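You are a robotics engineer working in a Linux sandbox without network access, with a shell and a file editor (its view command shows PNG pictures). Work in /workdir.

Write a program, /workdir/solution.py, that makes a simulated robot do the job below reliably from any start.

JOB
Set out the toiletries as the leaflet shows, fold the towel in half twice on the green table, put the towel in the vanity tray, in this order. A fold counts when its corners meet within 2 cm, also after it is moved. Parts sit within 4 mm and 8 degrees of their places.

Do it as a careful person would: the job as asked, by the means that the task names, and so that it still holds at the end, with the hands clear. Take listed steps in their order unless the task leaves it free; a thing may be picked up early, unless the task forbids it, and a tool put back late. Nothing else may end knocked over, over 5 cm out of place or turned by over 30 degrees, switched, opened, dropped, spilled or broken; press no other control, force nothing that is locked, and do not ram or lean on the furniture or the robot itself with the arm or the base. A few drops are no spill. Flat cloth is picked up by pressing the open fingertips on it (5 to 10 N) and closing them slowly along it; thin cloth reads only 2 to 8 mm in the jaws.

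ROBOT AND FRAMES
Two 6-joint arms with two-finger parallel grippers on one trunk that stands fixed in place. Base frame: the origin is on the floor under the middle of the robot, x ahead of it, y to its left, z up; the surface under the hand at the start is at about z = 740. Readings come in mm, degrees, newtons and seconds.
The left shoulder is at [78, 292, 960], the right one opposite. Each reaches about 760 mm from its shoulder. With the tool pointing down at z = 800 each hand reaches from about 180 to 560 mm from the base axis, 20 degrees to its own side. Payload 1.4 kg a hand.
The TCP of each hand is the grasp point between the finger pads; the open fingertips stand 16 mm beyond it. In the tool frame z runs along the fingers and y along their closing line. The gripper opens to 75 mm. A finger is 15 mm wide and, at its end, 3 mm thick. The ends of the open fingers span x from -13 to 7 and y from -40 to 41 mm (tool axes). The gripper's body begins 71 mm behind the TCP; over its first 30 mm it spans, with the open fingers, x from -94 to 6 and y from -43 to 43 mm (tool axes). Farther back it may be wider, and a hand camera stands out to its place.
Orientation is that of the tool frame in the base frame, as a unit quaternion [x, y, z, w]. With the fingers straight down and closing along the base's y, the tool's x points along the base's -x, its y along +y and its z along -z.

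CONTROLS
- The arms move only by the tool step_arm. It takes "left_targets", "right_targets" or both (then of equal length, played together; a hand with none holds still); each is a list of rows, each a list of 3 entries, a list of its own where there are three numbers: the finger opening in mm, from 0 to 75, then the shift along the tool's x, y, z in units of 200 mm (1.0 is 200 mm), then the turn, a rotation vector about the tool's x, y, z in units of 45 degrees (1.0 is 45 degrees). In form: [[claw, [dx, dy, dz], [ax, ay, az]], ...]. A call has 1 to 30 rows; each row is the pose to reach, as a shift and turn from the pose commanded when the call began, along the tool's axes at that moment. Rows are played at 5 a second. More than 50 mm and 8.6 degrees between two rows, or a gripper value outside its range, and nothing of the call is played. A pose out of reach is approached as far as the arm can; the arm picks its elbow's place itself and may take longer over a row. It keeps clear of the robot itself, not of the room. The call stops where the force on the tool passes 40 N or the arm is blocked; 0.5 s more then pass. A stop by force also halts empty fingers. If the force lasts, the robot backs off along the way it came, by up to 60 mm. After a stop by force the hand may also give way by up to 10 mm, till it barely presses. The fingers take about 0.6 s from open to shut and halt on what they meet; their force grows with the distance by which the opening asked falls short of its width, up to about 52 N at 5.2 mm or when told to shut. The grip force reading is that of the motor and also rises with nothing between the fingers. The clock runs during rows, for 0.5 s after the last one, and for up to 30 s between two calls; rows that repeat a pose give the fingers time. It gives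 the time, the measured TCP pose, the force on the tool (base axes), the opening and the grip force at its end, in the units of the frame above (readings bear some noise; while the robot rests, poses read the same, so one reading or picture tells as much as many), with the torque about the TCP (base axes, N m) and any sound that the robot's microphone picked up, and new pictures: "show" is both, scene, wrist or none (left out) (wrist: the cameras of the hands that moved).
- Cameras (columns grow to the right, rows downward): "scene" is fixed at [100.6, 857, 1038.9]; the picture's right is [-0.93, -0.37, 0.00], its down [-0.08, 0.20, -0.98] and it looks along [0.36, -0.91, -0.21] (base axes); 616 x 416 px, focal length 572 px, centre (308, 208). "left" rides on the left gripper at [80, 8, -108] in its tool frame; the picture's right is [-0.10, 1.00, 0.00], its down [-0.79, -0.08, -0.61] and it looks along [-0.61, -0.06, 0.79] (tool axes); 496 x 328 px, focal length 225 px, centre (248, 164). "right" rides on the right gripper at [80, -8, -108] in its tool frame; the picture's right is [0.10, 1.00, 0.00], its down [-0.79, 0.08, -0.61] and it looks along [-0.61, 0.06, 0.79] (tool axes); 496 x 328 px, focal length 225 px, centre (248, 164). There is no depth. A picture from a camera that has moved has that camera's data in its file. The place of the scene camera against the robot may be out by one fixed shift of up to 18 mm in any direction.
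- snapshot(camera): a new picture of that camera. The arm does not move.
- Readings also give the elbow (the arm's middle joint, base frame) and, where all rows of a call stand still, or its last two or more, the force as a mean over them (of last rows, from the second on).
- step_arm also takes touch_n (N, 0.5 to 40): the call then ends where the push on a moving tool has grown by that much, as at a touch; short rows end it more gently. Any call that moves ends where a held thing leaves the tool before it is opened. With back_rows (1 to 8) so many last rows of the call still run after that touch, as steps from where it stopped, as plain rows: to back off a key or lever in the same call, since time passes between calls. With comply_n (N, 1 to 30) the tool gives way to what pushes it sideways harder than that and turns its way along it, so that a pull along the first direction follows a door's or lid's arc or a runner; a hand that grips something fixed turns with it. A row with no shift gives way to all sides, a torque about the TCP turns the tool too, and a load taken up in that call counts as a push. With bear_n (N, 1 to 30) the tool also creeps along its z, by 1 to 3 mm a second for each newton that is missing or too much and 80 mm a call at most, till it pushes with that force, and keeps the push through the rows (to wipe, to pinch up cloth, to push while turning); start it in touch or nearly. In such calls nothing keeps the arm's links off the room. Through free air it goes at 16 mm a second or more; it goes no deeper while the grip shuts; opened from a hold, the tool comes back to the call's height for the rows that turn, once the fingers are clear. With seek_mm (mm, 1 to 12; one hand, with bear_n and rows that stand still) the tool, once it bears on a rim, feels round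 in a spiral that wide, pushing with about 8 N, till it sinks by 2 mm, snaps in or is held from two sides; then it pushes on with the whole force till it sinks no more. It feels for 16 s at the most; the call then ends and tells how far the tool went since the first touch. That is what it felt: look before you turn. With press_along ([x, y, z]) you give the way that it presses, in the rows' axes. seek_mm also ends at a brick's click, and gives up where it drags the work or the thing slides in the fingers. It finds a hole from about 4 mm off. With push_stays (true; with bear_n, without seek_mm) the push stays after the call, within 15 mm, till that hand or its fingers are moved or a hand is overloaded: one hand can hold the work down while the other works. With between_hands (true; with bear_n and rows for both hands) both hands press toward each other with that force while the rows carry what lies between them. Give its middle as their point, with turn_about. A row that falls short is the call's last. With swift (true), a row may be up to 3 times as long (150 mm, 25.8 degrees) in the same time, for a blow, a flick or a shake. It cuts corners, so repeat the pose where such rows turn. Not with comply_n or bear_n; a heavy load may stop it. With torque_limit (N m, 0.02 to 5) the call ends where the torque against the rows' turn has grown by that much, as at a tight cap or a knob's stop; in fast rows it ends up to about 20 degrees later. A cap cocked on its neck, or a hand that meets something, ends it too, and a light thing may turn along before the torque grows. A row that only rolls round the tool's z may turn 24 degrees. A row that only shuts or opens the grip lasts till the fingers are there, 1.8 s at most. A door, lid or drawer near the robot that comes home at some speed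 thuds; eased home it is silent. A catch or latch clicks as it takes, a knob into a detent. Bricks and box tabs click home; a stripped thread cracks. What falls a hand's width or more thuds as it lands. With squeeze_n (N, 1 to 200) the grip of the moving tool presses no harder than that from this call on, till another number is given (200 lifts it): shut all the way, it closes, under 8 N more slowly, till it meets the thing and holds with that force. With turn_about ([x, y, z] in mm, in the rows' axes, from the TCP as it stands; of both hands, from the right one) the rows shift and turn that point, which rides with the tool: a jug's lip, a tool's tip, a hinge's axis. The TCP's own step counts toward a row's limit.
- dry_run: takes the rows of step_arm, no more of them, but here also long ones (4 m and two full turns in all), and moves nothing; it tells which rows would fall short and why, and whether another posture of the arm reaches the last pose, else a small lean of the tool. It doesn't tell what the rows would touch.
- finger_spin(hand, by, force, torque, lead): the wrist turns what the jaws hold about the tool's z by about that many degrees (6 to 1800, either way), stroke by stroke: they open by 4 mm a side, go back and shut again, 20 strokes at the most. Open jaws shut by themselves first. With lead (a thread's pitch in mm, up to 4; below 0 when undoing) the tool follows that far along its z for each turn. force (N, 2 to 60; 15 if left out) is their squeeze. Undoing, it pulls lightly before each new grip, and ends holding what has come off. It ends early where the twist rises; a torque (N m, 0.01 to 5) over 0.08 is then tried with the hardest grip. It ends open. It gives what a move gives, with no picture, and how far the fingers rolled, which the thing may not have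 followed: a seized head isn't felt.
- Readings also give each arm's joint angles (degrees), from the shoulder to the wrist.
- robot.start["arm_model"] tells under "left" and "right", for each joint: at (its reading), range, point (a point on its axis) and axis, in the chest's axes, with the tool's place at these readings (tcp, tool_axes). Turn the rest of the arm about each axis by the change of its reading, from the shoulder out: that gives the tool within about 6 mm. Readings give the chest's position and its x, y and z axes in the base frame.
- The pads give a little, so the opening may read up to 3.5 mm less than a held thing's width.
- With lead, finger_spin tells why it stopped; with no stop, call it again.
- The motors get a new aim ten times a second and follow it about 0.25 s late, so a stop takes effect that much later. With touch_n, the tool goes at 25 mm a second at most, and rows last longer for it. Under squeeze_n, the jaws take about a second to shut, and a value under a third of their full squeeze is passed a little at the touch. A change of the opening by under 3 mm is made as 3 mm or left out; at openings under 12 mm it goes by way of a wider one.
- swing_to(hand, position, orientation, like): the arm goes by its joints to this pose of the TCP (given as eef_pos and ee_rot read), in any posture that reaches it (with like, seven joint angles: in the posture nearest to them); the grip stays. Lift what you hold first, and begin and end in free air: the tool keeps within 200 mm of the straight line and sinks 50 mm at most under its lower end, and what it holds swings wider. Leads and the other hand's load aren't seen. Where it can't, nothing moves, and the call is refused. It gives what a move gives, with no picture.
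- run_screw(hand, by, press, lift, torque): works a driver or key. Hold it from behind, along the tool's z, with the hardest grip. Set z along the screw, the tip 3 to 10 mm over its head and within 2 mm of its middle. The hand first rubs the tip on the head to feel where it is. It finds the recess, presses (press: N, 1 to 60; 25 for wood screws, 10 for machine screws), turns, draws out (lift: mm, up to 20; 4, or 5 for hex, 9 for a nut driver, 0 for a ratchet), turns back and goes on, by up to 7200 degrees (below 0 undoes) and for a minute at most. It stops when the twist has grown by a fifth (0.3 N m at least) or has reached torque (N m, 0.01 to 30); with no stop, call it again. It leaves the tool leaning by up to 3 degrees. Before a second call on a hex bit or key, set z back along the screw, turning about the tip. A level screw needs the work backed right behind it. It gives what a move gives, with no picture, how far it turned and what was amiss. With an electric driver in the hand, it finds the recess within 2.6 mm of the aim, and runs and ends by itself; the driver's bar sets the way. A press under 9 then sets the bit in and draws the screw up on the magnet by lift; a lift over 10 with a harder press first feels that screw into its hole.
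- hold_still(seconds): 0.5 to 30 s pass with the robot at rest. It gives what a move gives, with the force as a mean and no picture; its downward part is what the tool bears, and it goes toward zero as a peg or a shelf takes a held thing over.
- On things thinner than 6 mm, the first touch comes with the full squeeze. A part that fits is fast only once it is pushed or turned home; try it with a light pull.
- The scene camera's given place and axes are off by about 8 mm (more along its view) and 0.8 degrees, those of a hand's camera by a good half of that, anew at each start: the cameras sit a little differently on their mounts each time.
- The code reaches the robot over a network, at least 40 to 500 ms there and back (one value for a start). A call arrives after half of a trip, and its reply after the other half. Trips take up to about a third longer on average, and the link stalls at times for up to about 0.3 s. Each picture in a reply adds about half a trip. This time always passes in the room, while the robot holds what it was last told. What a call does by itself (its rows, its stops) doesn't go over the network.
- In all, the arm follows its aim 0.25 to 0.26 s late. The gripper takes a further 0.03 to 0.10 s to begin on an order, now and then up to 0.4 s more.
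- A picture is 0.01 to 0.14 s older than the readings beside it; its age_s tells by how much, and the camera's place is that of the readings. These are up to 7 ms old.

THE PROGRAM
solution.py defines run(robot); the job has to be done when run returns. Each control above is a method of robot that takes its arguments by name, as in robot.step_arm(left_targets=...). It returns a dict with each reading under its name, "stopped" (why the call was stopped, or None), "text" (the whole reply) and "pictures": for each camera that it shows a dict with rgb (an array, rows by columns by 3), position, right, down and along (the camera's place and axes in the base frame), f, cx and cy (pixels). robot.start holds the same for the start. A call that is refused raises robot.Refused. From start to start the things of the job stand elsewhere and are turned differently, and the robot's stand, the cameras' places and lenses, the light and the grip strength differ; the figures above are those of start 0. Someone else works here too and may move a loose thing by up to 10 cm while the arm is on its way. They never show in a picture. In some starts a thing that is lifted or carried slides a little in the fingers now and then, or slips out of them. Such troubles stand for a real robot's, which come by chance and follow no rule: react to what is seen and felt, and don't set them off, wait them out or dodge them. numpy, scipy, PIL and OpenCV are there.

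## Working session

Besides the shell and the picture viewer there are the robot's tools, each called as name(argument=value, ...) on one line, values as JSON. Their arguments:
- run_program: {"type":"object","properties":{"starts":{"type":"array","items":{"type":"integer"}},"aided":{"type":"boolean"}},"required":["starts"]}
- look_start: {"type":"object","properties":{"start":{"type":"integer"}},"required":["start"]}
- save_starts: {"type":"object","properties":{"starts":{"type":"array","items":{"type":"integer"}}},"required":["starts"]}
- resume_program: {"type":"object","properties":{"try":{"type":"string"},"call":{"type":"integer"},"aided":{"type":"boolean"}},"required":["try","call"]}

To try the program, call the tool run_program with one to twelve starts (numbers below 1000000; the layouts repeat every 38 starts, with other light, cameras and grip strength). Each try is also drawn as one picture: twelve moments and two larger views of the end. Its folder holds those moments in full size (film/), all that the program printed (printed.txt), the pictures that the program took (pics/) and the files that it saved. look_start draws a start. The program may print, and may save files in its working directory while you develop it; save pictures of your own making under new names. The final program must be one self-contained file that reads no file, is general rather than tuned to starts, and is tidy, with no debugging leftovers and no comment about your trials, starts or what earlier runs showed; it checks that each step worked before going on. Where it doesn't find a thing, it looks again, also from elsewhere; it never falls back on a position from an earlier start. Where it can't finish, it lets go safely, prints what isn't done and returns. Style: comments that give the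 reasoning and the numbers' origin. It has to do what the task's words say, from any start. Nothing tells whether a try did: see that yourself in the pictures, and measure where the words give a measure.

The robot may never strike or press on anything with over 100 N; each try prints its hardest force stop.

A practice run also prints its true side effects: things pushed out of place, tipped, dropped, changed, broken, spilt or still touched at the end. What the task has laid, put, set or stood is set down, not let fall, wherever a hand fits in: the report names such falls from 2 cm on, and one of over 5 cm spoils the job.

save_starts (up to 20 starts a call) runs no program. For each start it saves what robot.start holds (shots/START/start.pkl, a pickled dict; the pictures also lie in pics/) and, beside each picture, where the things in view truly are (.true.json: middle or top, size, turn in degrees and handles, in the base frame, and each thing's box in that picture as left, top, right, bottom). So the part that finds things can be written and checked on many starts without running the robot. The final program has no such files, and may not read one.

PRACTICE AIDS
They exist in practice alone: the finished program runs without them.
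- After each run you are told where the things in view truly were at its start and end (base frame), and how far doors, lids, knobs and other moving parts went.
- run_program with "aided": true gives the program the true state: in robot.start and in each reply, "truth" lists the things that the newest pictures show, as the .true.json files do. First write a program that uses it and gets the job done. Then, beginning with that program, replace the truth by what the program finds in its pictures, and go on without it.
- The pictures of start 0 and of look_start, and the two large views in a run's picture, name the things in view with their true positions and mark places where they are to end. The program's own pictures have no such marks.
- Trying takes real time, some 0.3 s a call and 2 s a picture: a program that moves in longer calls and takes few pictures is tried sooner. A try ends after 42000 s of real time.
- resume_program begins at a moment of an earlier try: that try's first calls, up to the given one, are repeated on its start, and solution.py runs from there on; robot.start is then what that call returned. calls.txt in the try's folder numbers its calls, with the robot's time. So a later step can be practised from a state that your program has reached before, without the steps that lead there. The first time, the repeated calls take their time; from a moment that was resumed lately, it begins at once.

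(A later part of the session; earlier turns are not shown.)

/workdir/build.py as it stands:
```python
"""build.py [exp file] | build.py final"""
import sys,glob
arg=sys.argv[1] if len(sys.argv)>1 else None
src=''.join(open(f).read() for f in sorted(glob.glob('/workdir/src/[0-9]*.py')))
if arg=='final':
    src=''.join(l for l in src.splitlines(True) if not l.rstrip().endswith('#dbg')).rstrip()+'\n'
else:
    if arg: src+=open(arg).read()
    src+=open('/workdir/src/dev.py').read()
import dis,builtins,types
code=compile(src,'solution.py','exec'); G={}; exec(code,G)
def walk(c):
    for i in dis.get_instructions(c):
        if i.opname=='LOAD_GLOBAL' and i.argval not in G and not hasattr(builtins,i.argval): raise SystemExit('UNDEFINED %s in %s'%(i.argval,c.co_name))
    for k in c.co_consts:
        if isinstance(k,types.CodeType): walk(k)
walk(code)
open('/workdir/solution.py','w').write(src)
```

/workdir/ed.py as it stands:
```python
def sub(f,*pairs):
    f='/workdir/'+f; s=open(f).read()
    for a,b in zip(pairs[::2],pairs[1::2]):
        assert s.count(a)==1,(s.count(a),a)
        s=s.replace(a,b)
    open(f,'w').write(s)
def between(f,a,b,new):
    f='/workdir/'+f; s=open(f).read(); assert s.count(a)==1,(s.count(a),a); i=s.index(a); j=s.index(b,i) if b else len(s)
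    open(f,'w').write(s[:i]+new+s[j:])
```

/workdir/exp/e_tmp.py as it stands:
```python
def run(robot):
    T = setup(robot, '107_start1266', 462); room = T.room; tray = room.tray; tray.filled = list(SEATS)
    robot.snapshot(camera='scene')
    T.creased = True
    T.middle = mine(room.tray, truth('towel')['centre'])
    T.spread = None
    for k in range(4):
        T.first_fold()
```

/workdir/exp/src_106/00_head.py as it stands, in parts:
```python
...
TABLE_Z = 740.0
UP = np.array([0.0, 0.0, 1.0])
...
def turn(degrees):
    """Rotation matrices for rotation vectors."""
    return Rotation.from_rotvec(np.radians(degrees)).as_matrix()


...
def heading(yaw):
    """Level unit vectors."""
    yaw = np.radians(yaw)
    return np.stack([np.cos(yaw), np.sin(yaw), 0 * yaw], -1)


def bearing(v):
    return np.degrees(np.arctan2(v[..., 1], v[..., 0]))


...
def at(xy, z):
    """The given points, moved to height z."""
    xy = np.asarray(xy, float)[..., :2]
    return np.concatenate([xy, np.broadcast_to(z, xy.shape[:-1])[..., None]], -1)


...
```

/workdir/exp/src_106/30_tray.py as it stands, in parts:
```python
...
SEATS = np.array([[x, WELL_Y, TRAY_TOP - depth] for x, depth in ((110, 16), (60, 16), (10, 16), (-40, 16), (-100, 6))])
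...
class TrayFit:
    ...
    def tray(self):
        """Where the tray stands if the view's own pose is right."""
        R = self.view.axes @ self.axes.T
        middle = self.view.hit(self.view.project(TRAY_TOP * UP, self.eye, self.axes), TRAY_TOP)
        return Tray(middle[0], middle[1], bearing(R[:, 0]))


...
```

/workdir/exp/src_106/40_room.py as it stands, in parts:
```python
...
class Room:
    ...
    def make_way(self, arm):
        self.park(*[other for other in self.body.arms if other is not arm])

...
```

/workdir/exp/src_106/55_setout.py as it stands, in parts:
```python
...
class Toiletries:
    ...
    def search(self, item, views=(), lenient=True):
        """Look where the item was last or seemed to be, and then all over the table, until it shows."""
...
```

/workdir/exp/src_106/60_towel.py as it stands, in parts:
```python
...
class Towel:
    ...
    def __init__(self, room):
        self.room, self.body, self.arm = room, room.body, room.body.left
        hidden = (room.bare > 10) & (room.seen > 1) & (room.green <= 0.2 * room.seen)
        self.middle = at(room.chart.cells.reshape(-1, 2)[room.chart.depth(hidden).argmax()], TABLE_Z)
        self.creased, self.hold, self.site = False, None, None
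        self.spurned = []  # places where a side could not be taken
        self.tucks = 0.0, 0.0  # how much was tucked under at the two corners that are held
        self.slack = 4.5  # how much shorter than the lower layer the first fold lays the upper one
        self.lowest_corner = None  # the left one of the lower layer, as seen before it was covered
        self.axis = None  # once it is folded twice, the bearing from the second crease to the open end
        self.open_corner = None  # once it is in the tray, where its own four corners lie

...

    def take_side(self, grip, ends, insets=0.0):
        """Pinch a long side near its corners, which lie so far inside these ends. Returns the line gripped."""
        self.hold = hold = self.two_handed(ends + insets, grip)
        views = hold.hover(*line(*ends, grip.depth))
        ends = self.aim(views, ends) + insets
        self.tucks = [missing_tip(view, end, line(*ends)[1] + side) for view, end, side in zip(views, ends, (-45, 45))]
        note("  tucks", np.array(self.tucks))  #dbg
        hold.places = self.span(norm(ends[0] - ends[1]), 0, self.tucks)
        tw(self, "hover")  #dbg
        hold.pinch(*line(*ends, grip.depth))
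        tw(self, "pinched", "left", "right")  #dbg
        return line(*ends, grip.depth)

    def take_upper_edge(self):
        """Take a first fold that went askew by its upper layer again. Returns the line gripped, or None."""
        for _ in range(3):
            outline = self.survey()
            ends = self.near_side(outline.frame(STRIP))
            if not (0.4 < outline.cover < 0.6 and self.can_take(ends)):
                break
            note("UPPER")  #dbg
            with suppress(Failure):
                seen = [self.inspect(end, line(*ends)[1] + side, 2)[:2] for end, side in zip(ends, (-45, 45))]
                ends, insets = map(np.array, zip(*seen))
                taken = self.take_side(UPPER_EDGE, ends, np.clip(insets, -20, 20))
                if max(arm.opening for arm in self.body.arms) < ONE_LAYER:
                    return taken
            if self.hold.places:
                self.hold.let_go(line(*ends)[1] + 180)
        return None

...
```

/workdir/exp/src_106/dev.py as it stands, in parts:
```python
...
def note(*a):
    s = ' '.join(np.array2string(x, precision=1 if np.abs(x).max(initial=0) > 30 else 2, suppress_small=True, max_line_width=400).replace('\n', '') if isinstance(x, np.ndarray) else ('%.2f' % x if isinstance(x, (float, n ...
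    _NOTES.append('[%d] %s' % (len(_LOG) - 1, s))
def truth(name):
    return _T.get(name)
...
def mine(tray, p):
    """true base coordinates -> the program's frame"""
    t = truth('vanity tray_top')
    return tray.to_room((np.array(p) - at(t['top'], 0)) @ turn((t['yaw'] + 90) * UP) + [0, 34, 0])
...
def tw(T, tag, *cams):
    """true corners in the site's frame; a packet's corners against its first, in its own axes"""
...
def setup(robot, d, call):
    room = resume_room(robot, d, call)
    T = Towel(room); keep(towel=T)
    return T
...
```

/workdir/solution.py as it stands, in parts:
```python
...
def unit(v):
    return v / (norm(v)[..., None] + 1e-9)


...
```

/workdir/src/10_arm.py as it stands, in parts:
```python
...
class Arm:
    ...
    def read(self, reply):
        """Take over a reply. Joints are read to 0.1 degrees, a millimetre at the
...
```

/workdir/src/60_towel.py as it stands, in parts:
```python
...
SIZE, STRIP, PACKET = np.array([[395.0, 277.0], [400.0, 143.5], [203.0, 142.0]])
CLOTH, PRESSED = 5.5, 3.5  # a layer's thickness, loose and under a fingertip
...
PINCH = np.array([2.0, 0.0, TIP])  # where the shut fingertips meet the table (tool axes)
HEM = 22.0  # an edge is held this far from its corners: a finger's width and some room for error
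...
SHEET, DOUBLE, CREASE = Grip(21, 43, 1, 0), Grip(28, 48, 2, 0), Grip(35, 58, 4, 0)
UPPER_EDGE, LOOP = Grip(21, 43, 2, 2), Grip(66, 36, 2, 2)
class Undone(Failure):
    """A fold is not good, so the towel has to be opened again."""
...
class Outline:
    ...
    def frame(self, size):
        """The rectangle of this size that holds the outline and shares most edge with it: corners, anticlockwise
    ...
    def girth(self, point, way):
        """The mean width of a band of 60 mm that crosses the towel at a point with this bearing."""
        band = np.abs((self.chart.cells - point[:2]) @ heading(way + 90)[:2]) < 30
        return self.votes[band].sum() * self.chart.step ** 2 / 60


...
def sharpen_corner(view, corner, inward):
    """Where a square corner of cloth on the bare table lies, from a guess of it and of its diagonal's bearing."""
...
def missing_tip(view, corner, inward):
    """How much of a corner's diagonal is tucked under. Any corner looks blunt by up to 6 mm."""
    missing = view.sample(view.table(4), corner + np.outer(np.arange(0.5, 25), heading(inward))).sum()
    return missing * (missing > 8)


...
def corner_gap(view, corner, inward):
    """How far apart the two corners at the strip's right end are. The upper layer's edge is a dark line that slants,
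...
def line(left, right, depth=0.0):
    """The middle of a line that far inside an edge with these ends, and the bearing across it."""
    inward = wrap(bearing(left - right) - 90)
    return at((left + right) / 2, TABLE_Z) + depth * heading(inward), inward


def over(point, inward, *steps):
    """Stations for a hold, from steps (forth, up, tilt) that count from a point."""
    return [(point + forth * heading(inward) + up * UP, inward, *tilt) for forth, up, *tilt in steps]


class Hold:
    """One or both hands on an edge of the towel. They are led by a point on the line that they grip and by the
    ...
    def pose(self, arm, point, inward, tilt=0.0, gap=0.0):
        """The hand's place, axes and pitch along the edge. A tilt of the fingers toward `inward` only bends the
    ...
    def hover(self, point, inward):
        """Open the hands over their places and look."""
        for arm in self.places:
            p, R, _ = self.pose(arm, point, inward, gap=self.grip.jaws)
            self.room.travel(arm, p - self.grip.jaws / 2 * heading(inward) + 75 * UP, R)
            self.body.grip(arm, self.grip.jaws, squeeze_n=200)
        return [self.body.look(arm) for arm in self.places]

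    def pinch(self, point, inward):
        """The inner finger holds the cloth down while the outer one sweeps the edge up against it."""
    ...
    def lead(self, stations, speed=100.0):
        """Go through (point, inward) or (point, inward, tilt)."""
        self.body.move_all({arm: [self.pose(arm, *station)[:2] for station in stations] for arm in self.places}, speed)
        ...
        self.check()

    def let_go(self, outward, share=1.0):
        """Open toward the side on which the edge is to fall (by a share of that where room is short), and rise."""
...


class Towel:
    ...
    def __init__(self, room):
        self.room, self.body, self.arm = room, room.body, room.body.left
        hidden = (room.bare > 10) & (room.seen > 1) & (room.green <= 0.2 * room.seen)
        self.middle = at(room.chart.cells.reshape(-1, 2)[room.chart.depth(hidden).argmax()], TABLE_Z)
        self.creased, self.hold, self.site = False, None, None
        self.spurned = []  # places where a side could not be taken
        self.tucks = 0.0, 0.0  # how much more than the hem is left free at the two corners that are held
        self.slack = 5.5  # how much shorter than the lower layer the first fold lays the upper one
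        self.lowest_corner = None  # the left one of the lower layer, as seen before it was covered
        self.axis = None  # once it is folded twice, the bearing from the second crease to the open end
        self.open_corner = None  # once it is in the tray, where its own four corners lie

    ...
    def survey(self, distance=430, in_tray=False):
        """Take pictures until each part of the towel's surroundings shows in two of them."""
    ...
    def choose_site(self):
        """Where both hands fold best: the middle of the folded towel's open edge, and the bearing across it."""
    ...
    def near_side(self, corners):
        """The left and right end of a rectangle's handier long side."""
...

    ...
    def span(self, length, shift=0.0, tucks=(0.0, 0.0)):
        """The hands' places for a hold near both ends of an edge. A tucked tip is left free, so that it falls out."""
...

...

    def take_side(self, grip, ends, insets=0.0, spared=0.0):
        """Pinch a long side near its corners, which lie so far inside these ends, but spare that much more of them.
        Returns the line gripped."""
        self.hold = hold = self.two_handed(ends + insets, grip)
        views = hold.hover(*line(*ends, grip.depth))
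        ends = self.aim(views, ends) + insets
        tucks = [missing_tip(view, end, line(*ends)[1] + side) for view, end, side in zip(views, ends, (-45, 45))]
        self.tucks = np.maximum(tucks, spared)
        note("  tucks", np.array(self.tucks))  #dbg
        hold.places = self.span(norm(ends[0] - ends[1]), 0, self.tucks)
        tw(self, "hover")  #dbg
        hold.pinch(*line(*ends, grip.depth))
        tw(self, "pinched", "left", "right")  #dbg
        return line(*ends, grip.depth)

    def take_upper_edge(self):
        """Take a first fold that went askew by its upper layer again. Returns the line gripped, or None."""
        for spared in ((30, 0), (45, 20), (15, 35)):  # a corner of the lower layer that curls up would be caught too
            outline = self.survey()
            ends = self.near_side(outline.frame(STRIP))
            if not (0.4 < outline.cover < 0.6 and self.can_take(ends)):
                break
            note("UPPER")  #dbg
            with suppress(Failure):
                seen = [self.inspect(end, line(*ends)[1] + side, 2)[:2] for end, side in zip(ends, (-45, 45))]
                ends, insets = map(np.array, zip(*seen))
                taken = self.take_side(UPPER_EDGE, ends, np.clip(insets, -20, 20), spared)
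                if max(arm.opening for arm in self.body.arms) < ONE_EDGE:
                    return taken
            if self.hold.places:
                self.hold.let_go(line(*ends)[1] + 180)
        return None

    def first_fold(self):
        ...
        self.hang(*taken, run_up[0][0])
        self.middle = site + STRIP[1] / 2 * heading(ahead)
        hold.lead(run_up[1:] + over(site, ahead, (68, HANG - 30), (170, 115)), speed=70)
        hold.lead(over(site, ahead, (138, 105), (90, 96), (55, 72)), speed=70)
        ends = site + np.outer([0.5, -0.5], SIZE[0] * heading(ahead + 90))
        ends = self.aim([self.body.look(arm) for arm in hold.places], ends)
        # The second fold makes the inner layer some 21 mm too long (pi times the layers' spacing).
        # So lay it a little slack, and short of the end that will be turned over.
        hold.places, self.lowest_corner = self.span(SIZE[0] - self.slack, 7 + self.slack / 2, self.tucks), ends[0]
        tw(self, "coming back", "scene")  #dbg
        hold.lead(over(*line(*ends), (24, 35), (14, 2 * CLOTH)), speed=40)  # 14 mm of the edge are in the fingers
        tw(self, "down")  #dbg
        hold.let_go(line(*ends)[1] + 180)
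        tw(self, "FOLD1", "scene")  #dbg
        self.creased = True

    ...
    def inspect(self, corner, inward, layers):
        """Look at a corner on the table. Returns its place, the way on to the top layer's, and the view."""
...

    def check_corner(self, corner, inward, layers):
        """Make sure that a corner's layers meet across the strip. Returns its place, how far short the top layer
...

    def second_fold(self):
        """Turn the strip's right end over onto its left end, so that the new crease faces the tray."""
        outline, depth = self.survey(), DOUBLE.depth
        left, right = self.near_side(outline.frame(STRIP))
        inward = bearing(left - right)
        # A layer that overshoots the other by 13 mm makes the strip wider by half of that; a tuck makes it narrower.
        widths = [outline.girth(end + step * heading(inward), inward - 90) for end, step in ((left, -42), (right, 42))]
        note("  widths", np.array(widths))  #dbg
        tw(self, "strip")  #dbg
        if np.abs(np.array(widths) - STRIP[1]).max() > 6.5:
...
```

resume_program(try="107_start1266", call=462, aided=true)

```text
start 1266: the program ran to its end; ended at 878 s after 108 calls; force stops 0; side effects: none; picture: runs/110_start1266/film.png
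truly, at the start (base frame, mm): lotion bottle middle [290.0, 30.0, 779.0], turned -125.0 degrees; mouthwash bottle middle [487.0, 19.0, 779.0], turned 154.0 degrees; bath gel bottle middle [298.0, -378.0, 779.0], turned -109.0 degrees; dental kit middle [380.0, -458.0, 785.0], turned -127.0 degrees; wrapped soap middle [368.0, -540.0, 750.0], turned -67.0 degrees; towel middle [415.0, 198.0, 761.0], its own corners [[430.0, 236.0, 743.0], [464.0, 119.0, 744.0], [377.0, 79.0, 743.0], [354.0, 315.0, 743.0]], 31% lying open; green table top [580.0, 20.0, 740.0], turned -90.0 degrees; vanity tray top [470.0, -241.0, 746.0], turned -90.0 degrees; vanity tray middle [470.0, -275.0, 752.0], turned -90.0 degrees
truly, at the end (base frame, mm): dental kit middle [431.0, -378.0, 793.0], turned -90.0 degrees; wrapped soap middle [370.0, -380.0, 768.0], turned -44.0 degrees; towel middle [380.0, 249.0, 746.0], its own corners [[351.0, 448.0, 749.0], [284.0, 66.0, 743.0], [286.0, 79.0, 749.0], [356.0, 453.0, 755.0]], 50% lying open
st):
  File "solution.py", line 2449, in run
    try: _run(_Logged(robot))
         ~~~~^^^^^^^^^^^^^^^^
  File "solution.py", line 2416, in run
    T.first_fold()
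    ~~~~~~~~~~~~^^
  File "solution.py", line 2196, in first_fold
    ends = self.spread()
TypeError: 'NoneType' object is not callable
```

```bash
cd /workdir; grep -v " led \|corner \|inset\|run-up\|site" runs/110_start1266/notes.txt | cut -c1-170 | head -60
```

```text
[477] tray [np.int64(99), np.int64(99), np.int64(103), np.int64(104)] [0.5  0.26 1.18 0.56]
[478] shot 2 cover 0.53 [[343. 458. 749.] [275.  69. 743.] [276.  87. 749.] [346. 462. 754.]] 0.53
[478] UPPER
[493]   tucks [30.  0.]
[493] hover [[-18,201,9],[-18,-194,3],[-20,-176,9],[-16,205,14]]   D [5, 18]
[496]    >> step_arm stopped in row 12 (left hand): the held thing left the tool; the commanded pose is now the measured one
[496] STOPPED stopped in row 12 (left hand): the held thing left the tool; the commanded pose is now the measured one
[499]    >> step_arm stopped in row 8 (right hand): the held thing left the tool; the commanded pose is now the measured one
[499] STOPPED stopped in row 8 (right hand): the held thing left the tool; the commanded pose is now the measured one
[502]   pinch left [-1.03 -3.59 -2.61] gap 4.20 [-2.9 -0.7  7.2] pitch 0 felt -3.45
[502]   pinch right [ 1.15  4.02 -0.6 ] gap 2.70 [-3.2 -2.4  5.2] pitch 5 felt 0.15
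[504] pinched [[2,191,20],[-14,-195,3],[2,-165,16],[7,197,27]] tips [[2,159,4],[0,-153,6]] D [8, 34]
[516] shot 2 cover 0.51 [[350. 454. 750.] [283.  65. 743.] [283.  84. 751.] [352. 456. 756.]] 0.51
[516] UPPER
[531]   tucks [45. 20.]
[531] hover [[-11,198,10],[-9,-197,3],[-12,-178,11],[-9,200,16]]   D [3, 19]
[534]   pinch left [-2.01 -0.81 -4.26] gap 4.80 [-3.4  0.9  6.6] pitch 0 felt -3.99
[534]   pinch right [-1.31 -0.64 -0.74] gap 2.90 [-4.9 -3.1  4.8] pitch 10 felt 0.20
[536] pinched [[7,186,28],[-11,-191,3],[2,-173,27],[14,194,33]] tips [[7,141,3],[9,-138,6]] D [11, 22]
[548] shot 2 cover 0.52 [[351. 447. 751.] [289.  65. 743.] [290.  82. 751.] [356. 455. 754.]] 0.51
[548] UPPER
[563]   tucks [15. 35.]
[563] hover [[-8,191,11],[-3,-196,3],[-5,-179,11],[-5,200,14]]   D [9, 17]
[566]   pinch left [ 7.07  2.38 -3.69] gap 4.20 [-0.6  0.4  3.9] pitch 0 felt -3.95
[566]   pinch right [-1.79  2.05 -0.03] gap 2.50 [-4.6 -3.7  5.8] pitch 15 felt 0.24
[568] pinched [[22,193,10],[-7,-187,3],[3,-170,28],[22,201,23]] tips [[19,174,3],[16,-119,7]] D [8, 19]
[570] Traceback (most recent call last):
  File "solution.py", line 2449, in run
    try: _run(_Logged(robot))
         ~~~~^^^^^^^^^^^^^^^^
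  File "solution.py", line 2416, in run
    T.first_fold()
    ~~~~~~~~~~~~^^
  File "solution.py", line 2196, in first_fold
    ends = self.spread()
TypeError: 'NoneType' object is not callable

[570] real 187.13 cpu 4.81
```

```bash
cd /workdir && python3 - <<'E'
from ed import *
sub('src/60_towel.py',
 '''    def second_fold(self):
''','''    def shift_corner(self, corner, inward, short, shift):
        """Lift the upper layer, which ends so far short of the strip's right corner, and lay it that much more to
        the left."""
        arm, step = self.body.right, UPPER_EDGE.depth * heading(inward)
        self.room.make_way(arm)
        self.hold = hold = Hold(self.room, UPPER_EDGE, {arm: short + HEM}, (corner, inward))
        corner = at(sharpen_corner(hold.hover(corner + step, inward)[0], corner, inward + 45), TABLE_Z)
        tw(self, "hover")  #dbg
        hold.pinch(corner + step, inward)
        tw(self, "pinched", "right")  #dbg
        hold.places[arm] = (arm.pose()[0] + arm.pose()[1] @ PINCH - corner) @ heading(inward + 90) + shift
        hold.lead(over(corner, inward, (24, 35), (36, 55)), speed=40)
        hold.lead(over(corner, inward, (24, 35), (16, 2 * CLOTH)), speed=40)
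        tw(self, "down", "right")  #dbg
        hold.let_go(inward + 180)
        tw(self, "SHIFTED %.1f" % shift, "scene")  #dbg

    def second_fold(self):
''')
E
cat > exp/e38.py <<'E'
def run(robot):
    self = T = setup(robot, 'TRY', CALL); room = T.room; tray = room.tray; tray.filled = list(SEATS)
    robot.snapshot(camera='scene')
    T.site = T.choose_site(); T.creased = True
    T.middle = mine(room.tray, truth('towel')['centre'])
    left, right = T.near_side(T.survey().frame(STRIP))
    inward = bearing(left - right)
    for shift in SHIFTS + [99]:
        room.make_way(T.arm)
        right, inset, view = T.inspect(right, inward - 45, 2)
        short = abs((inset @ turn(self.site[1] * UP))[1])
        gap = corner_gap(view, right, inward - 45)
        note('  gap', gap, short)
        if shift != 99:
            T.shift_corner(right, inward - 90, short, np.mean([14 - gap, 10 - short]) if shift is None else shift)
E
sed "s/TRY/107_start1266/; s/CALL/462/; s/SHIFTS/[None,8,None,-9,None,None]/" exp/e38.py > exp/e_tmp.py; python3 build.py exp/e_tmp.py
```

```text
(no output)
```

resume_program(try="107_start1266", call=462, aided=true)

```text
start 1266: the program ran to its end; ended at 975 s after 145 calls; force stops 0; side effects: none; picture: runs/111_start1266/film.png
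truly, at the start (base frame, mm): lotion bottle middle [290.0, 30.0, 779.0], turned -125.0 degrees; mouthwash bottle middle [487.0, 19.0, 779.0], turned 154.0 degrees; bath gel bottle middle [298.0, -378.0, 779.0], turned -109.0 degrees; dental kit middle [380.0, -458.0, 785.0], turned -127.0 degrees; wrapped soap middle [368.0, -540.0, 750.0], turned -67.0 degrees; towel middle [415.0, 198.0, 761.0], its own corners [[430.0, 236.0, 743.0], [464.0, 119.0, 744.0], [377.0, 79.0, 743.0], [354.0, 315.0, 743.0]], 31% lying open; green table top [580.0, 20.0, 740.0], turned -90.0 degrees; vanity tray top [470.0, -241.0, 746.0], turned -90.0 degrees; vanity tray middle [470.0, -275.0, 752.0], turned -90.0 degrees
truly, at the end (base frame, mm): lotion bottle middle [580.0, -379.0, 787.0], turned 158.0 degrees; mouthwash bottle middle [529.0, -378.0, 787.0], turned 100.0 degrees; bath gel bottle middle [479.0, -378.0, 787.0], turned -89.0 degrees; dental kit middle [431.0, -378.0, 793.0], turned -90.0 degrees; wrapped soap middle [370.0, -380.0, 768.0], turned -44.0 degrees; towel middle [362.0, 246.0, 746.0], its own corners [[328.0, 451.0, 750.0], [266.0, 60.0, 743.0], [264.0, 69.0, 754.0], [329.0, 447.0, 755.0]], 52% lying open; green table top [580.0, 20.0, 740.0], turned -90.0 degrees; vanity tray top [470.0, -241.0, 746.0], turned -90.0 degrees; vanity tray middle [470.0, -275.0, 752.0], turned -90.0 degrees
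```

```bash
cd /workdir; grep -v "corner \|inset\|run-up\|site\|hover" runs/111_start1266/notes.txt | cut -c1-150 | head -70
```

```text
[477] tray [np.int64(98), np.int64(98), np.int64(103), np.int64(102)] [0.48 0.88 0.66 0.7 ]
[478] shot 2 cover 0.53 [[343. 458. 749.] [275.  69. 743.] [276.  87. 749.] [346. 462. 754.]] 0.53
[481]   gap 17.34 13.46
[490]   pinch right [2.73 4.97 0.62] gap 3.40 [-3.5 -3.2  6.1] pitch 5 felt -0.00
[491] pinched [[-18,201,9],[-12,-196,3],[2,-167,9],[-16,205,14]] tips [[0,-153,8]] D [5, 32]
[492]   led right [-2.79 -1.15 -2.08] [0 5 8] gap 3.40
[493]   led right [-0.04 -0.96  1.57] [0 5 0] gap 3.10
[494] down [[-19,200,9],[-13,-196,3],[-4,-172,22],[-16,203,14]] tips [[-7,-157,20]] D [5, 26]
[497] SHIFTED -3.4 [[-19,200,9],[-13,-196,3],[-19,-179,14],[-16,203,14]]   D [5, 18]
[502]   gap 14.56 10.98
[511]   pinch right [-1.85 -0.49 -1.17] gap 2.50 [-3.5 -3.1  5.4] pitch 5 felt -0.23
[512] pinched [[-19,200,9],[-11,-197,3],[0,-180,19],[-16,203,14]] tips [[-1,-164,6]] D [5, 21]
[513]   led right [-3.98 -1.45 -2.92] [0 5 8] gap 2.50
[514]   led right [-0.5  -0.6   0.75] [0 5 0] gap 2.50
[515] down [[-19,200,9],[-13,-196,3],[-2,-173,31],[-16,203,14]] tips [[-5,-157,18]] D [5, 26]
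[518] SHIFTED 8.0 [[-19,200,9],[-13,-196,3],[-21,-175,13],[-16,203,14]]   D [5, 22]
[523]   gap 18.78 14.50
[532]   pinch right [-1.35  0.89 -1.19] gap 3.10 [-5.4 -3.2  6. ] pitch 5 felt 0.12
[533] pinched [[-20,200,9],[-13,-196,3],[1,-178,23],[-16,202,13]] tips [[0,-161,6]] D [4, 23]
[534]   led right [-0.26  0.39 -4.49] [0 5 8] gap 2.90
[535]   led right [ 1.71 -0.52 -1.24] [0 5 0] gap 2.90
[536] down [[-20,199,9],[-14,-197,3],[1,-185,32],[-16,201,14]] tips [[-2,-166,16]] D [4, 20]
[539] SHIFTED -4.6 [[-20,199,9],[-14,-197,3],[-20,-185,14],[-16,201,14]]   D [4, 14]
[544]   gap 14.05 11.00
[553]   pinch right [-1.78 -1.33 -1.19] gap 2.70 [-4.3 -3.6  6.4] pitch 5 felt -0.16
[554] pinched [[-20,199,9],[-14,-196,3],[-1,-184,19],[-16,201,14]] tips [[-2,-167,6]] D [4, 18]
[555]   led right [-1.68 -0.26 -2.23] [0 5 0] gap 2.50
[556]   led right [ 1.16 -0.03  0.09] [0 5 0] gap 2.50
[557] down [[-20,195,10],[-17,-197,3],[0,-194,30],[-20,192,15]] tips [[-4,-176,17]] D [4, 17]
[560] SHIFTED -9.0 [[-20,195,10],[-17,-197,3],[-17,-195,16],[-20,192,15]]   D [4, 2]
[565]   gap 8.70 1.97
[574]   pinch right [-1.7  -0.66 -0.44] gap 2.90 [-4.  -1.8  5.7] pitch 5 felt -0.44
[575] pinched [[-20,195,10],[-13,-199,3],[0,-191,7],[-20,192,15]] tips [[-1,-174,7]] D [4, 15]
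[576]   led right [-1.03 -1.28 -3.36] [0 5 8] gap 2.90
[577]   led right [2.29 0.23 1.35] [0 5 0] gap 2.90
[578] down [[-20,195,10],[-17,-198,3],[2,-183,20],[-20,192,15]] tips [[-2,-167,19]] D [4, 24]
[581] SHIFTED 6.7 [[-20,195,10],[-17,-198,3],[-17,-190,15],[-20,192,15]]   D [4, 8]
[586]   gap 10.42 8.96
[595]   pinch right [-0.16  3.63 -0.66] gap 2.50 [-3.9 -3.   6.2] pitch 5 felt 0.09
[596] pinched [[-21,195,9],[-11,-202,3],[2,-182,20],[-20,192,14]] tips [[0,-165,6]] D [4, 23]
[597]   led right [-0.7  -1.2  -4.04] [0 5 8] gap 2.50
[598]   led right [ 1.4  -0.59  0.81] [0 5 0] gap 2.50
[599] down [[-21,195,10],[-14,-201,3],[0,-181,31],[-20,192,15]] tips [[-3,-164,18]] D [4, 25]
[602] SHIFTED 2.3 [[-21,195,10],[-14,-201,3],[-18,-192,14],[-20,192,15]]   D [4, 9]
[607]   gap 10.89 6.46
[607] real 320.20 cpu 5.16
```

```bash
cd /workdir && cat > an34.py <<'E'
import sys,re,glob,numpy as np
np.set_printoptions(linewidth=200,suppress=True,precision=1)
rows=[]
for d in sorted(glob.glob('runs/*_start*')):
    if int(d[5:8])<72: continue
    try: T=open(d+'/notes.txt').read()
    except OSError: continue
    if '] site' not in T: continue
    yaw=np.radians(float(re.search(r'\] site \[.*?\] (-?\d+)',T)[1]))
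    for part in T.split('] FOLD1 ')[1:]:
        m=re.match(r'(\[\[.*?\]\])',part)
        if not m: continue
        P=np.array(eval(m[1]),float)
        f=re.search(r'FOLD2 (\[\[.*?\]\]) +D \[(\d+)\]',part); s=re.search(r'STOWED .* D (\d+)',part); i=re.findall(r'inset 2 \[(.*?)\]',part)
        if not f or len(i)<2: continue
        v=np.array(i[1].split(),float); short=abs(-v[0]*np.sin(yaw)+v[1]*np.cos(yaw))
        o=np.argsort(P[:,1]); r=P[o[:2]]; r=r[np.argsort(r[:,2])]; l=P[o[2:]]; l=l[np.argsort(l[:,2])]
        rows.append((short,(r[1]-r[0])[1],(l[1]-l[0])[1],int(f[2]),int(s[1]) if s else np.nan))
R=np.array(rows); print(len(R))
for c,name,edges in ((0,'short',[0,6,7.5,9,11,13,15,20]),(1,'true right',[0,8,10,12,14,16,18,30]),(2,'left overhang',[-20,-4,0,3,6,9,20])):
    print(name)
    for a,b in zip(edges,edges[1:]):
        S=R[(R[:,c]>=a)&(R[:,c]<b)]
        if len(S): print(' ',a,b,len(S),'D2 %.1f max %d n>18 %d | end %.1f max %d'%(S[:,3].mean(),S[:,3].max(),(S[:,3]>18).sum(),np.nanmean(S[:,4]),np.nanmax(S[:,4])))
s=R[:,1]-R[:,2]; print('slack')
for a,b in zip([-5,4,7,10,13,16],[4,7,10,13,16,30]):
    S=R[(s>=a)&(s<b)]
    if len(S): print(' ',a,b,len(S),'D2 %.1f max %d n>18 %d | end %.1f max %d'%(S[:,3].mean(),S[:,3].max(),(S[:,3]>18).sum(),np.nanmean(S[:,4]),np.nanmax(S[:,4])))
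E
python3 an34.py
```

```text
141
short
  0 6 9 D2 17.6 max 23 n>18 3 | end 14.3 max 17
  6 7.5 12 D2 15.2 max 21 n>18 2 | end 13.6 max 17
  7.5 9 19 D2 15.7 max 25 n>18 3 | end 14.4 max 22
  9 11 29 D2 14.4 max 19 n>18 1 | end 12.8 max 22
  11 13 33 D2 14.3 max 25 n>18 2 | end 12.2 max 21
  13 15 17 D2 13.8 max 18 n>18 0 | end 13.6 max 25
  15 20 19 D2 13.9 max 20 n>18 2 | end 14.2 max 21
true right
  0 8 2 D2 18.5 max 19 n>18 1 | end 16.0 max 16
  8 10 14 D2 15.9 max 19 n>18 1 | end 14.3 max 17
  10 12 19 D2 16.1 max 21 n>18 5 | end 14.2 max 22
  12 14 31 D2 15.0 max 23 n>18 3 | end 13.3 max 20
  14 16 34 D2 14.2 max 25 n>18 1 | end 13.0 max 25
  16 18 15 D2 15.2 max 25 n>18 2 | end 12.9 max 22
  18 30 25 D2 12.1 max 17 n>18 0 | end 12.8 max 21
left overhang
  -20 -4 4 D2 15.2 max 18 n>18 0 | end 13.0 max 15
  -4 0 25 D2 14.9 max 21 n>18 3 | end 13.8 max 22
  0 3 39 D2 14.6 max 19 n>18 3 | end 14.2 max 21
  3 6 51 D2 13.8 max 21 n>18 3 | end 12.7 max 25
  6 9 19 D2 15.4 max 23 n>18 2 | end 12.1 max 16
  9 20 2 D2 18.0 max 25 n>18 1 | end 15.0 max 21
slack
  -5 4 2 D2 16.0 max 17 n>18 0 | end 13.5 max 15
  4 7 14 D2 16.9 max 25 n>18 4 | end 14.2 max 21
  7 10 34 D2 15.1 max 21 n>18 3 | end 13.0 max 20
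  10 13 43 D2 14.3 max 20 n>18 4 | end 13.2 max 25
  13 16 17 D2 14.1 max 21 n>18 1 | end 12.9 max 22
  16 30 28 D2 13.1 max 18 n>18 0 | end 13.2 max 21
```

```bash
cd /workdir && python3 - <<'E'
from ed import *
sub('src/60_towel.py',
 '''    def take_side(self, grip, ends, insets=0.0, spared=0.0):
        """Pinch a long side near its corners, which lie so far inside these ends, but spare that much more of them.
        Returns the line gripped."""
''','''    def take_side(self, grip, ends, insets=0.0):
        """Pinch a long side near its corners, which lie so far inside these ends. Returns the line gripped."""
''',
'''        tucks = [missing_tip(view, end, line(*ends)[1] + side) for view, end, side in zip(views, ends, (-45, 45))]
        self.tucks = np.maximum(tucks, spared)
''', '''        self.tucks = [missing_tip(view, end, line(*ends)[1] + side) for view, end, side in zip(views, ends, (-45, 45))]
''',
 "        for spared in ((30, 0), (45, 20), (15, 35)):  # a corner of the lower layer that curls up would be caught too\n", "        for _ in range(3):\n",
 "np.clip(insets, -20, 20), spared)", "np.clip(insets, -20, 20))",
 "self.tucks = 0.0, 0.0  # how much more than the hem is left free at the two corners that are held",
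 "self.tucks = 0.0, 0.0  # how much was tucked under at the two corners that are held",
 "        self.slack = 5.5  # how much shorter than the lower layer the first fold lays the upper one\n", "",
 "self.span(SIZE[0] - self.slack, 7 + self.slack / 2, self.tucks)", "self.span(SIZE[0] - 6, 9.5, self.tucks)",
 "(24, 35), (16, 2 * CLOTH))", "(24, 35), (19, 2 * CLOTH))")
between('src/60_towel.py', "    def second_fold(self):", "        inward = bearing(left - right)\n        # Where the grip",
'''    def check_strip(self):
        """Make sure that the first fold is good, and put its right corner straight if need be. Returns the ends of
        the open edge and how far short of the right one the upper layer is."""
        for shifts_left in range(6, -1, -1):
            outline = self.survey()
            left, right = self.near_side(outline.frame(STRIP))
            inward = line(left, right)[1]
            # A layer that overshoots the other by 13 mm makes the strip wider by half of that; a tuck narrows it.
            step = 42 * unit(left - right)
            widths = np.array([outline.girth(point, inward) for point in (left - step, right + step)])
            note("  widths", widths)  #dbg
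            tw(self, "strip")  #dbg
            if np.abs(widths - STRIP[1]).max() > 6.5:
                raise Undone("the first fold is askew")
            # The upper layer should cover the left end, and be short of the right one by 14.5 mm at the corner and
            # by 11.5 farther along the edge. The corners must meet within 20 mm; the readings are good to about 2.5.
            left, bare, _ = self.check_corner(left, inward - 45, 2)
            right, short, view = self.check_corner(right, inward + 45, 2)
            gap = corner_gap(view, right, inward + 45)
            note("  gap", gap, short)  #dbg
            if bare <= 9 and gap <= 17 and 7 <= short <= 16.5:
                return left, right, short
            if bare > 9 or short > 30 or not shifts_left:
                break
            self.shift_corner(right, inward, short, np.mean([14.5 - gap, 11.5 - short]))
        raise Undone("the towel's corners do not meet")

    def second_fold(self):
        """Turn the strip's right end over onto its left end, so that the new crease faces the tray."""
        (left, right, short), depth = self.check_strip(), DOUBLE.depth
''')
E
python3 build.py final && awk 'length>120' solution.py; python3 build.py; sed -n '/def shift_corner/,/def find_packet/p' src/60_towel.py | grep -v dbg
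```

```text
    def shift_corner(self, corner, inward, short, shift):
        """Lift the upper layer, which ends so far short of the strip's right corner, and lay it that much more to
        the left."""
        arm, step = self.body.right, UPPER_EDGE.depth * heading(inward)
        self.room.make_way(arm)
        self.hold = hold = Hold(self.room, UPPER_EDGE, {arm: short + HEM}, (corner, inward))
        corner = at(sharpen_corner(hold.hover(corner + step, inward)[0], corner, inward + 45), TABLE_Z)
        hold.pinch(corner + step, inward)
        hold.places[arm] = (arm.pose()[0] + arm.pose()[1] @ PINCH - corner) @ heading(inward + 90) + shift
        hold.lead(over(corner, inward, (24, 35), (36, 55)), speed=40)
        hold.lead(over(corner, inward, (24, 35), (19, 2 * CLOTH)), speed=40)
        hold.let_go(inward + 180)

    def check_strip(self):
        """Make sure that the first fold is good, and put its right corner straight if need be. Returns the ends of
        the open edge and how far short of the right one the upper layer is."""
        for shifts_left in range(6, -1, -1):
            outline = self.survey()
            left, right = self.near_side(outline.frame(STRIP))
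            inward = line(left, right)[1]
            # A layer that overshoots the other by 13 mm makes the strip wider by half of that; a tuck narrows it.
            step = 42 * unit(left - right)
            widths = np.array([outline.girth(point, inward) for point in (left - step, right + step)])
            if np.abs(widths - STRIP[1]).max() > 6.5:
                raise Undone("the first fold is askew")
            # The upper layer should cover the left end, and be short of the right one by 14.5 mm at the corner and
            # by 11.5 farther along the edge. The corners must meet within 20 mm; the readings are good to about 2.5.
            left, bare, _ = self.check_corner(left, inward - 45, 2)
            right, short, view = self.check_corner(right, inward + 45, 2)
            gap = corner_gap(view, right, inward + 45)
            if bare <= 9 and gap <= 17 and 7 <= short <= 16.5:
                return left, right, short
            if bare > 9 or short > 30 or not shifts_left:
                break
            self.shift_corner(right, inward, short, np.mean([14.5 - gap, 11.5 - short]))
        raise Undone("the towel's corners do not meet")

    def second_fold(self):
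        """Turn the strip's right end over onto its left end, so that the new crease faces the tray."""
        (left, right, short), depth = self.check_strip(), DOUBLE.depth
        inward = bearing(left - right)
        # Where the grip is to come down, from the left end. An upper layer that stands out there hides the lowest
        # one's corners, and one that is very short at the right end is barely gripped and stays behind.
        across, overlap, _ = np.clip((left - self.lowest_corner) @ turn((inward - 90) * UP), -6, 8)
        inside = depth + 4.5 + 0.6 * overlap - 1.5 * max(short - 13, 0)
        # The grip is nearer to the loose corners than to the creased side, which is stiff and follows by itself.
        # They swing out by 2 mm as they fall.
        left, right = [left, right] + np.outer(STRIP[1] / 3 + np.array([2 - across / 2, 0]), heading(inward - 90))
        self.hold = hold = Hold(self.room, DOUBLE, {self.arm: 0.0}, (right, inward), (left, inward))
        right = sharpen_edge(hold.hover(right + depth * heading(inward), inward)[0], right, inward)
        hold.pinch(right + depth * heading(inward), inward)
        radius = SIZE[0] / 2 - depth  # the arc stays lower than that, so that it does not pull at the half that lies
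        arc = [(-7 - (radius - 7) * np.cos(a), 7 * a + 0.8 * radius * np.sin(a), -hold.tilt * min(a / 2, 1))
               for a in np.radians(np.arange(20, 161, 20))]
        hold.lead(over((left + right) / 2, inward, *arc), speed=70)
        left = sharpen_edge(self.body.look(self.arm), left, inward + 180)
        hold.lead(over(left, inward, (-inside, 40, -hold.tilt), (-inside, 20, -hold.tilt)), speed=40)
        hold.let_go(inward)
        self.middle, self.axis = left - SIZE[0] / 4 * heading(inward), inward

    def find_packet(self):
```

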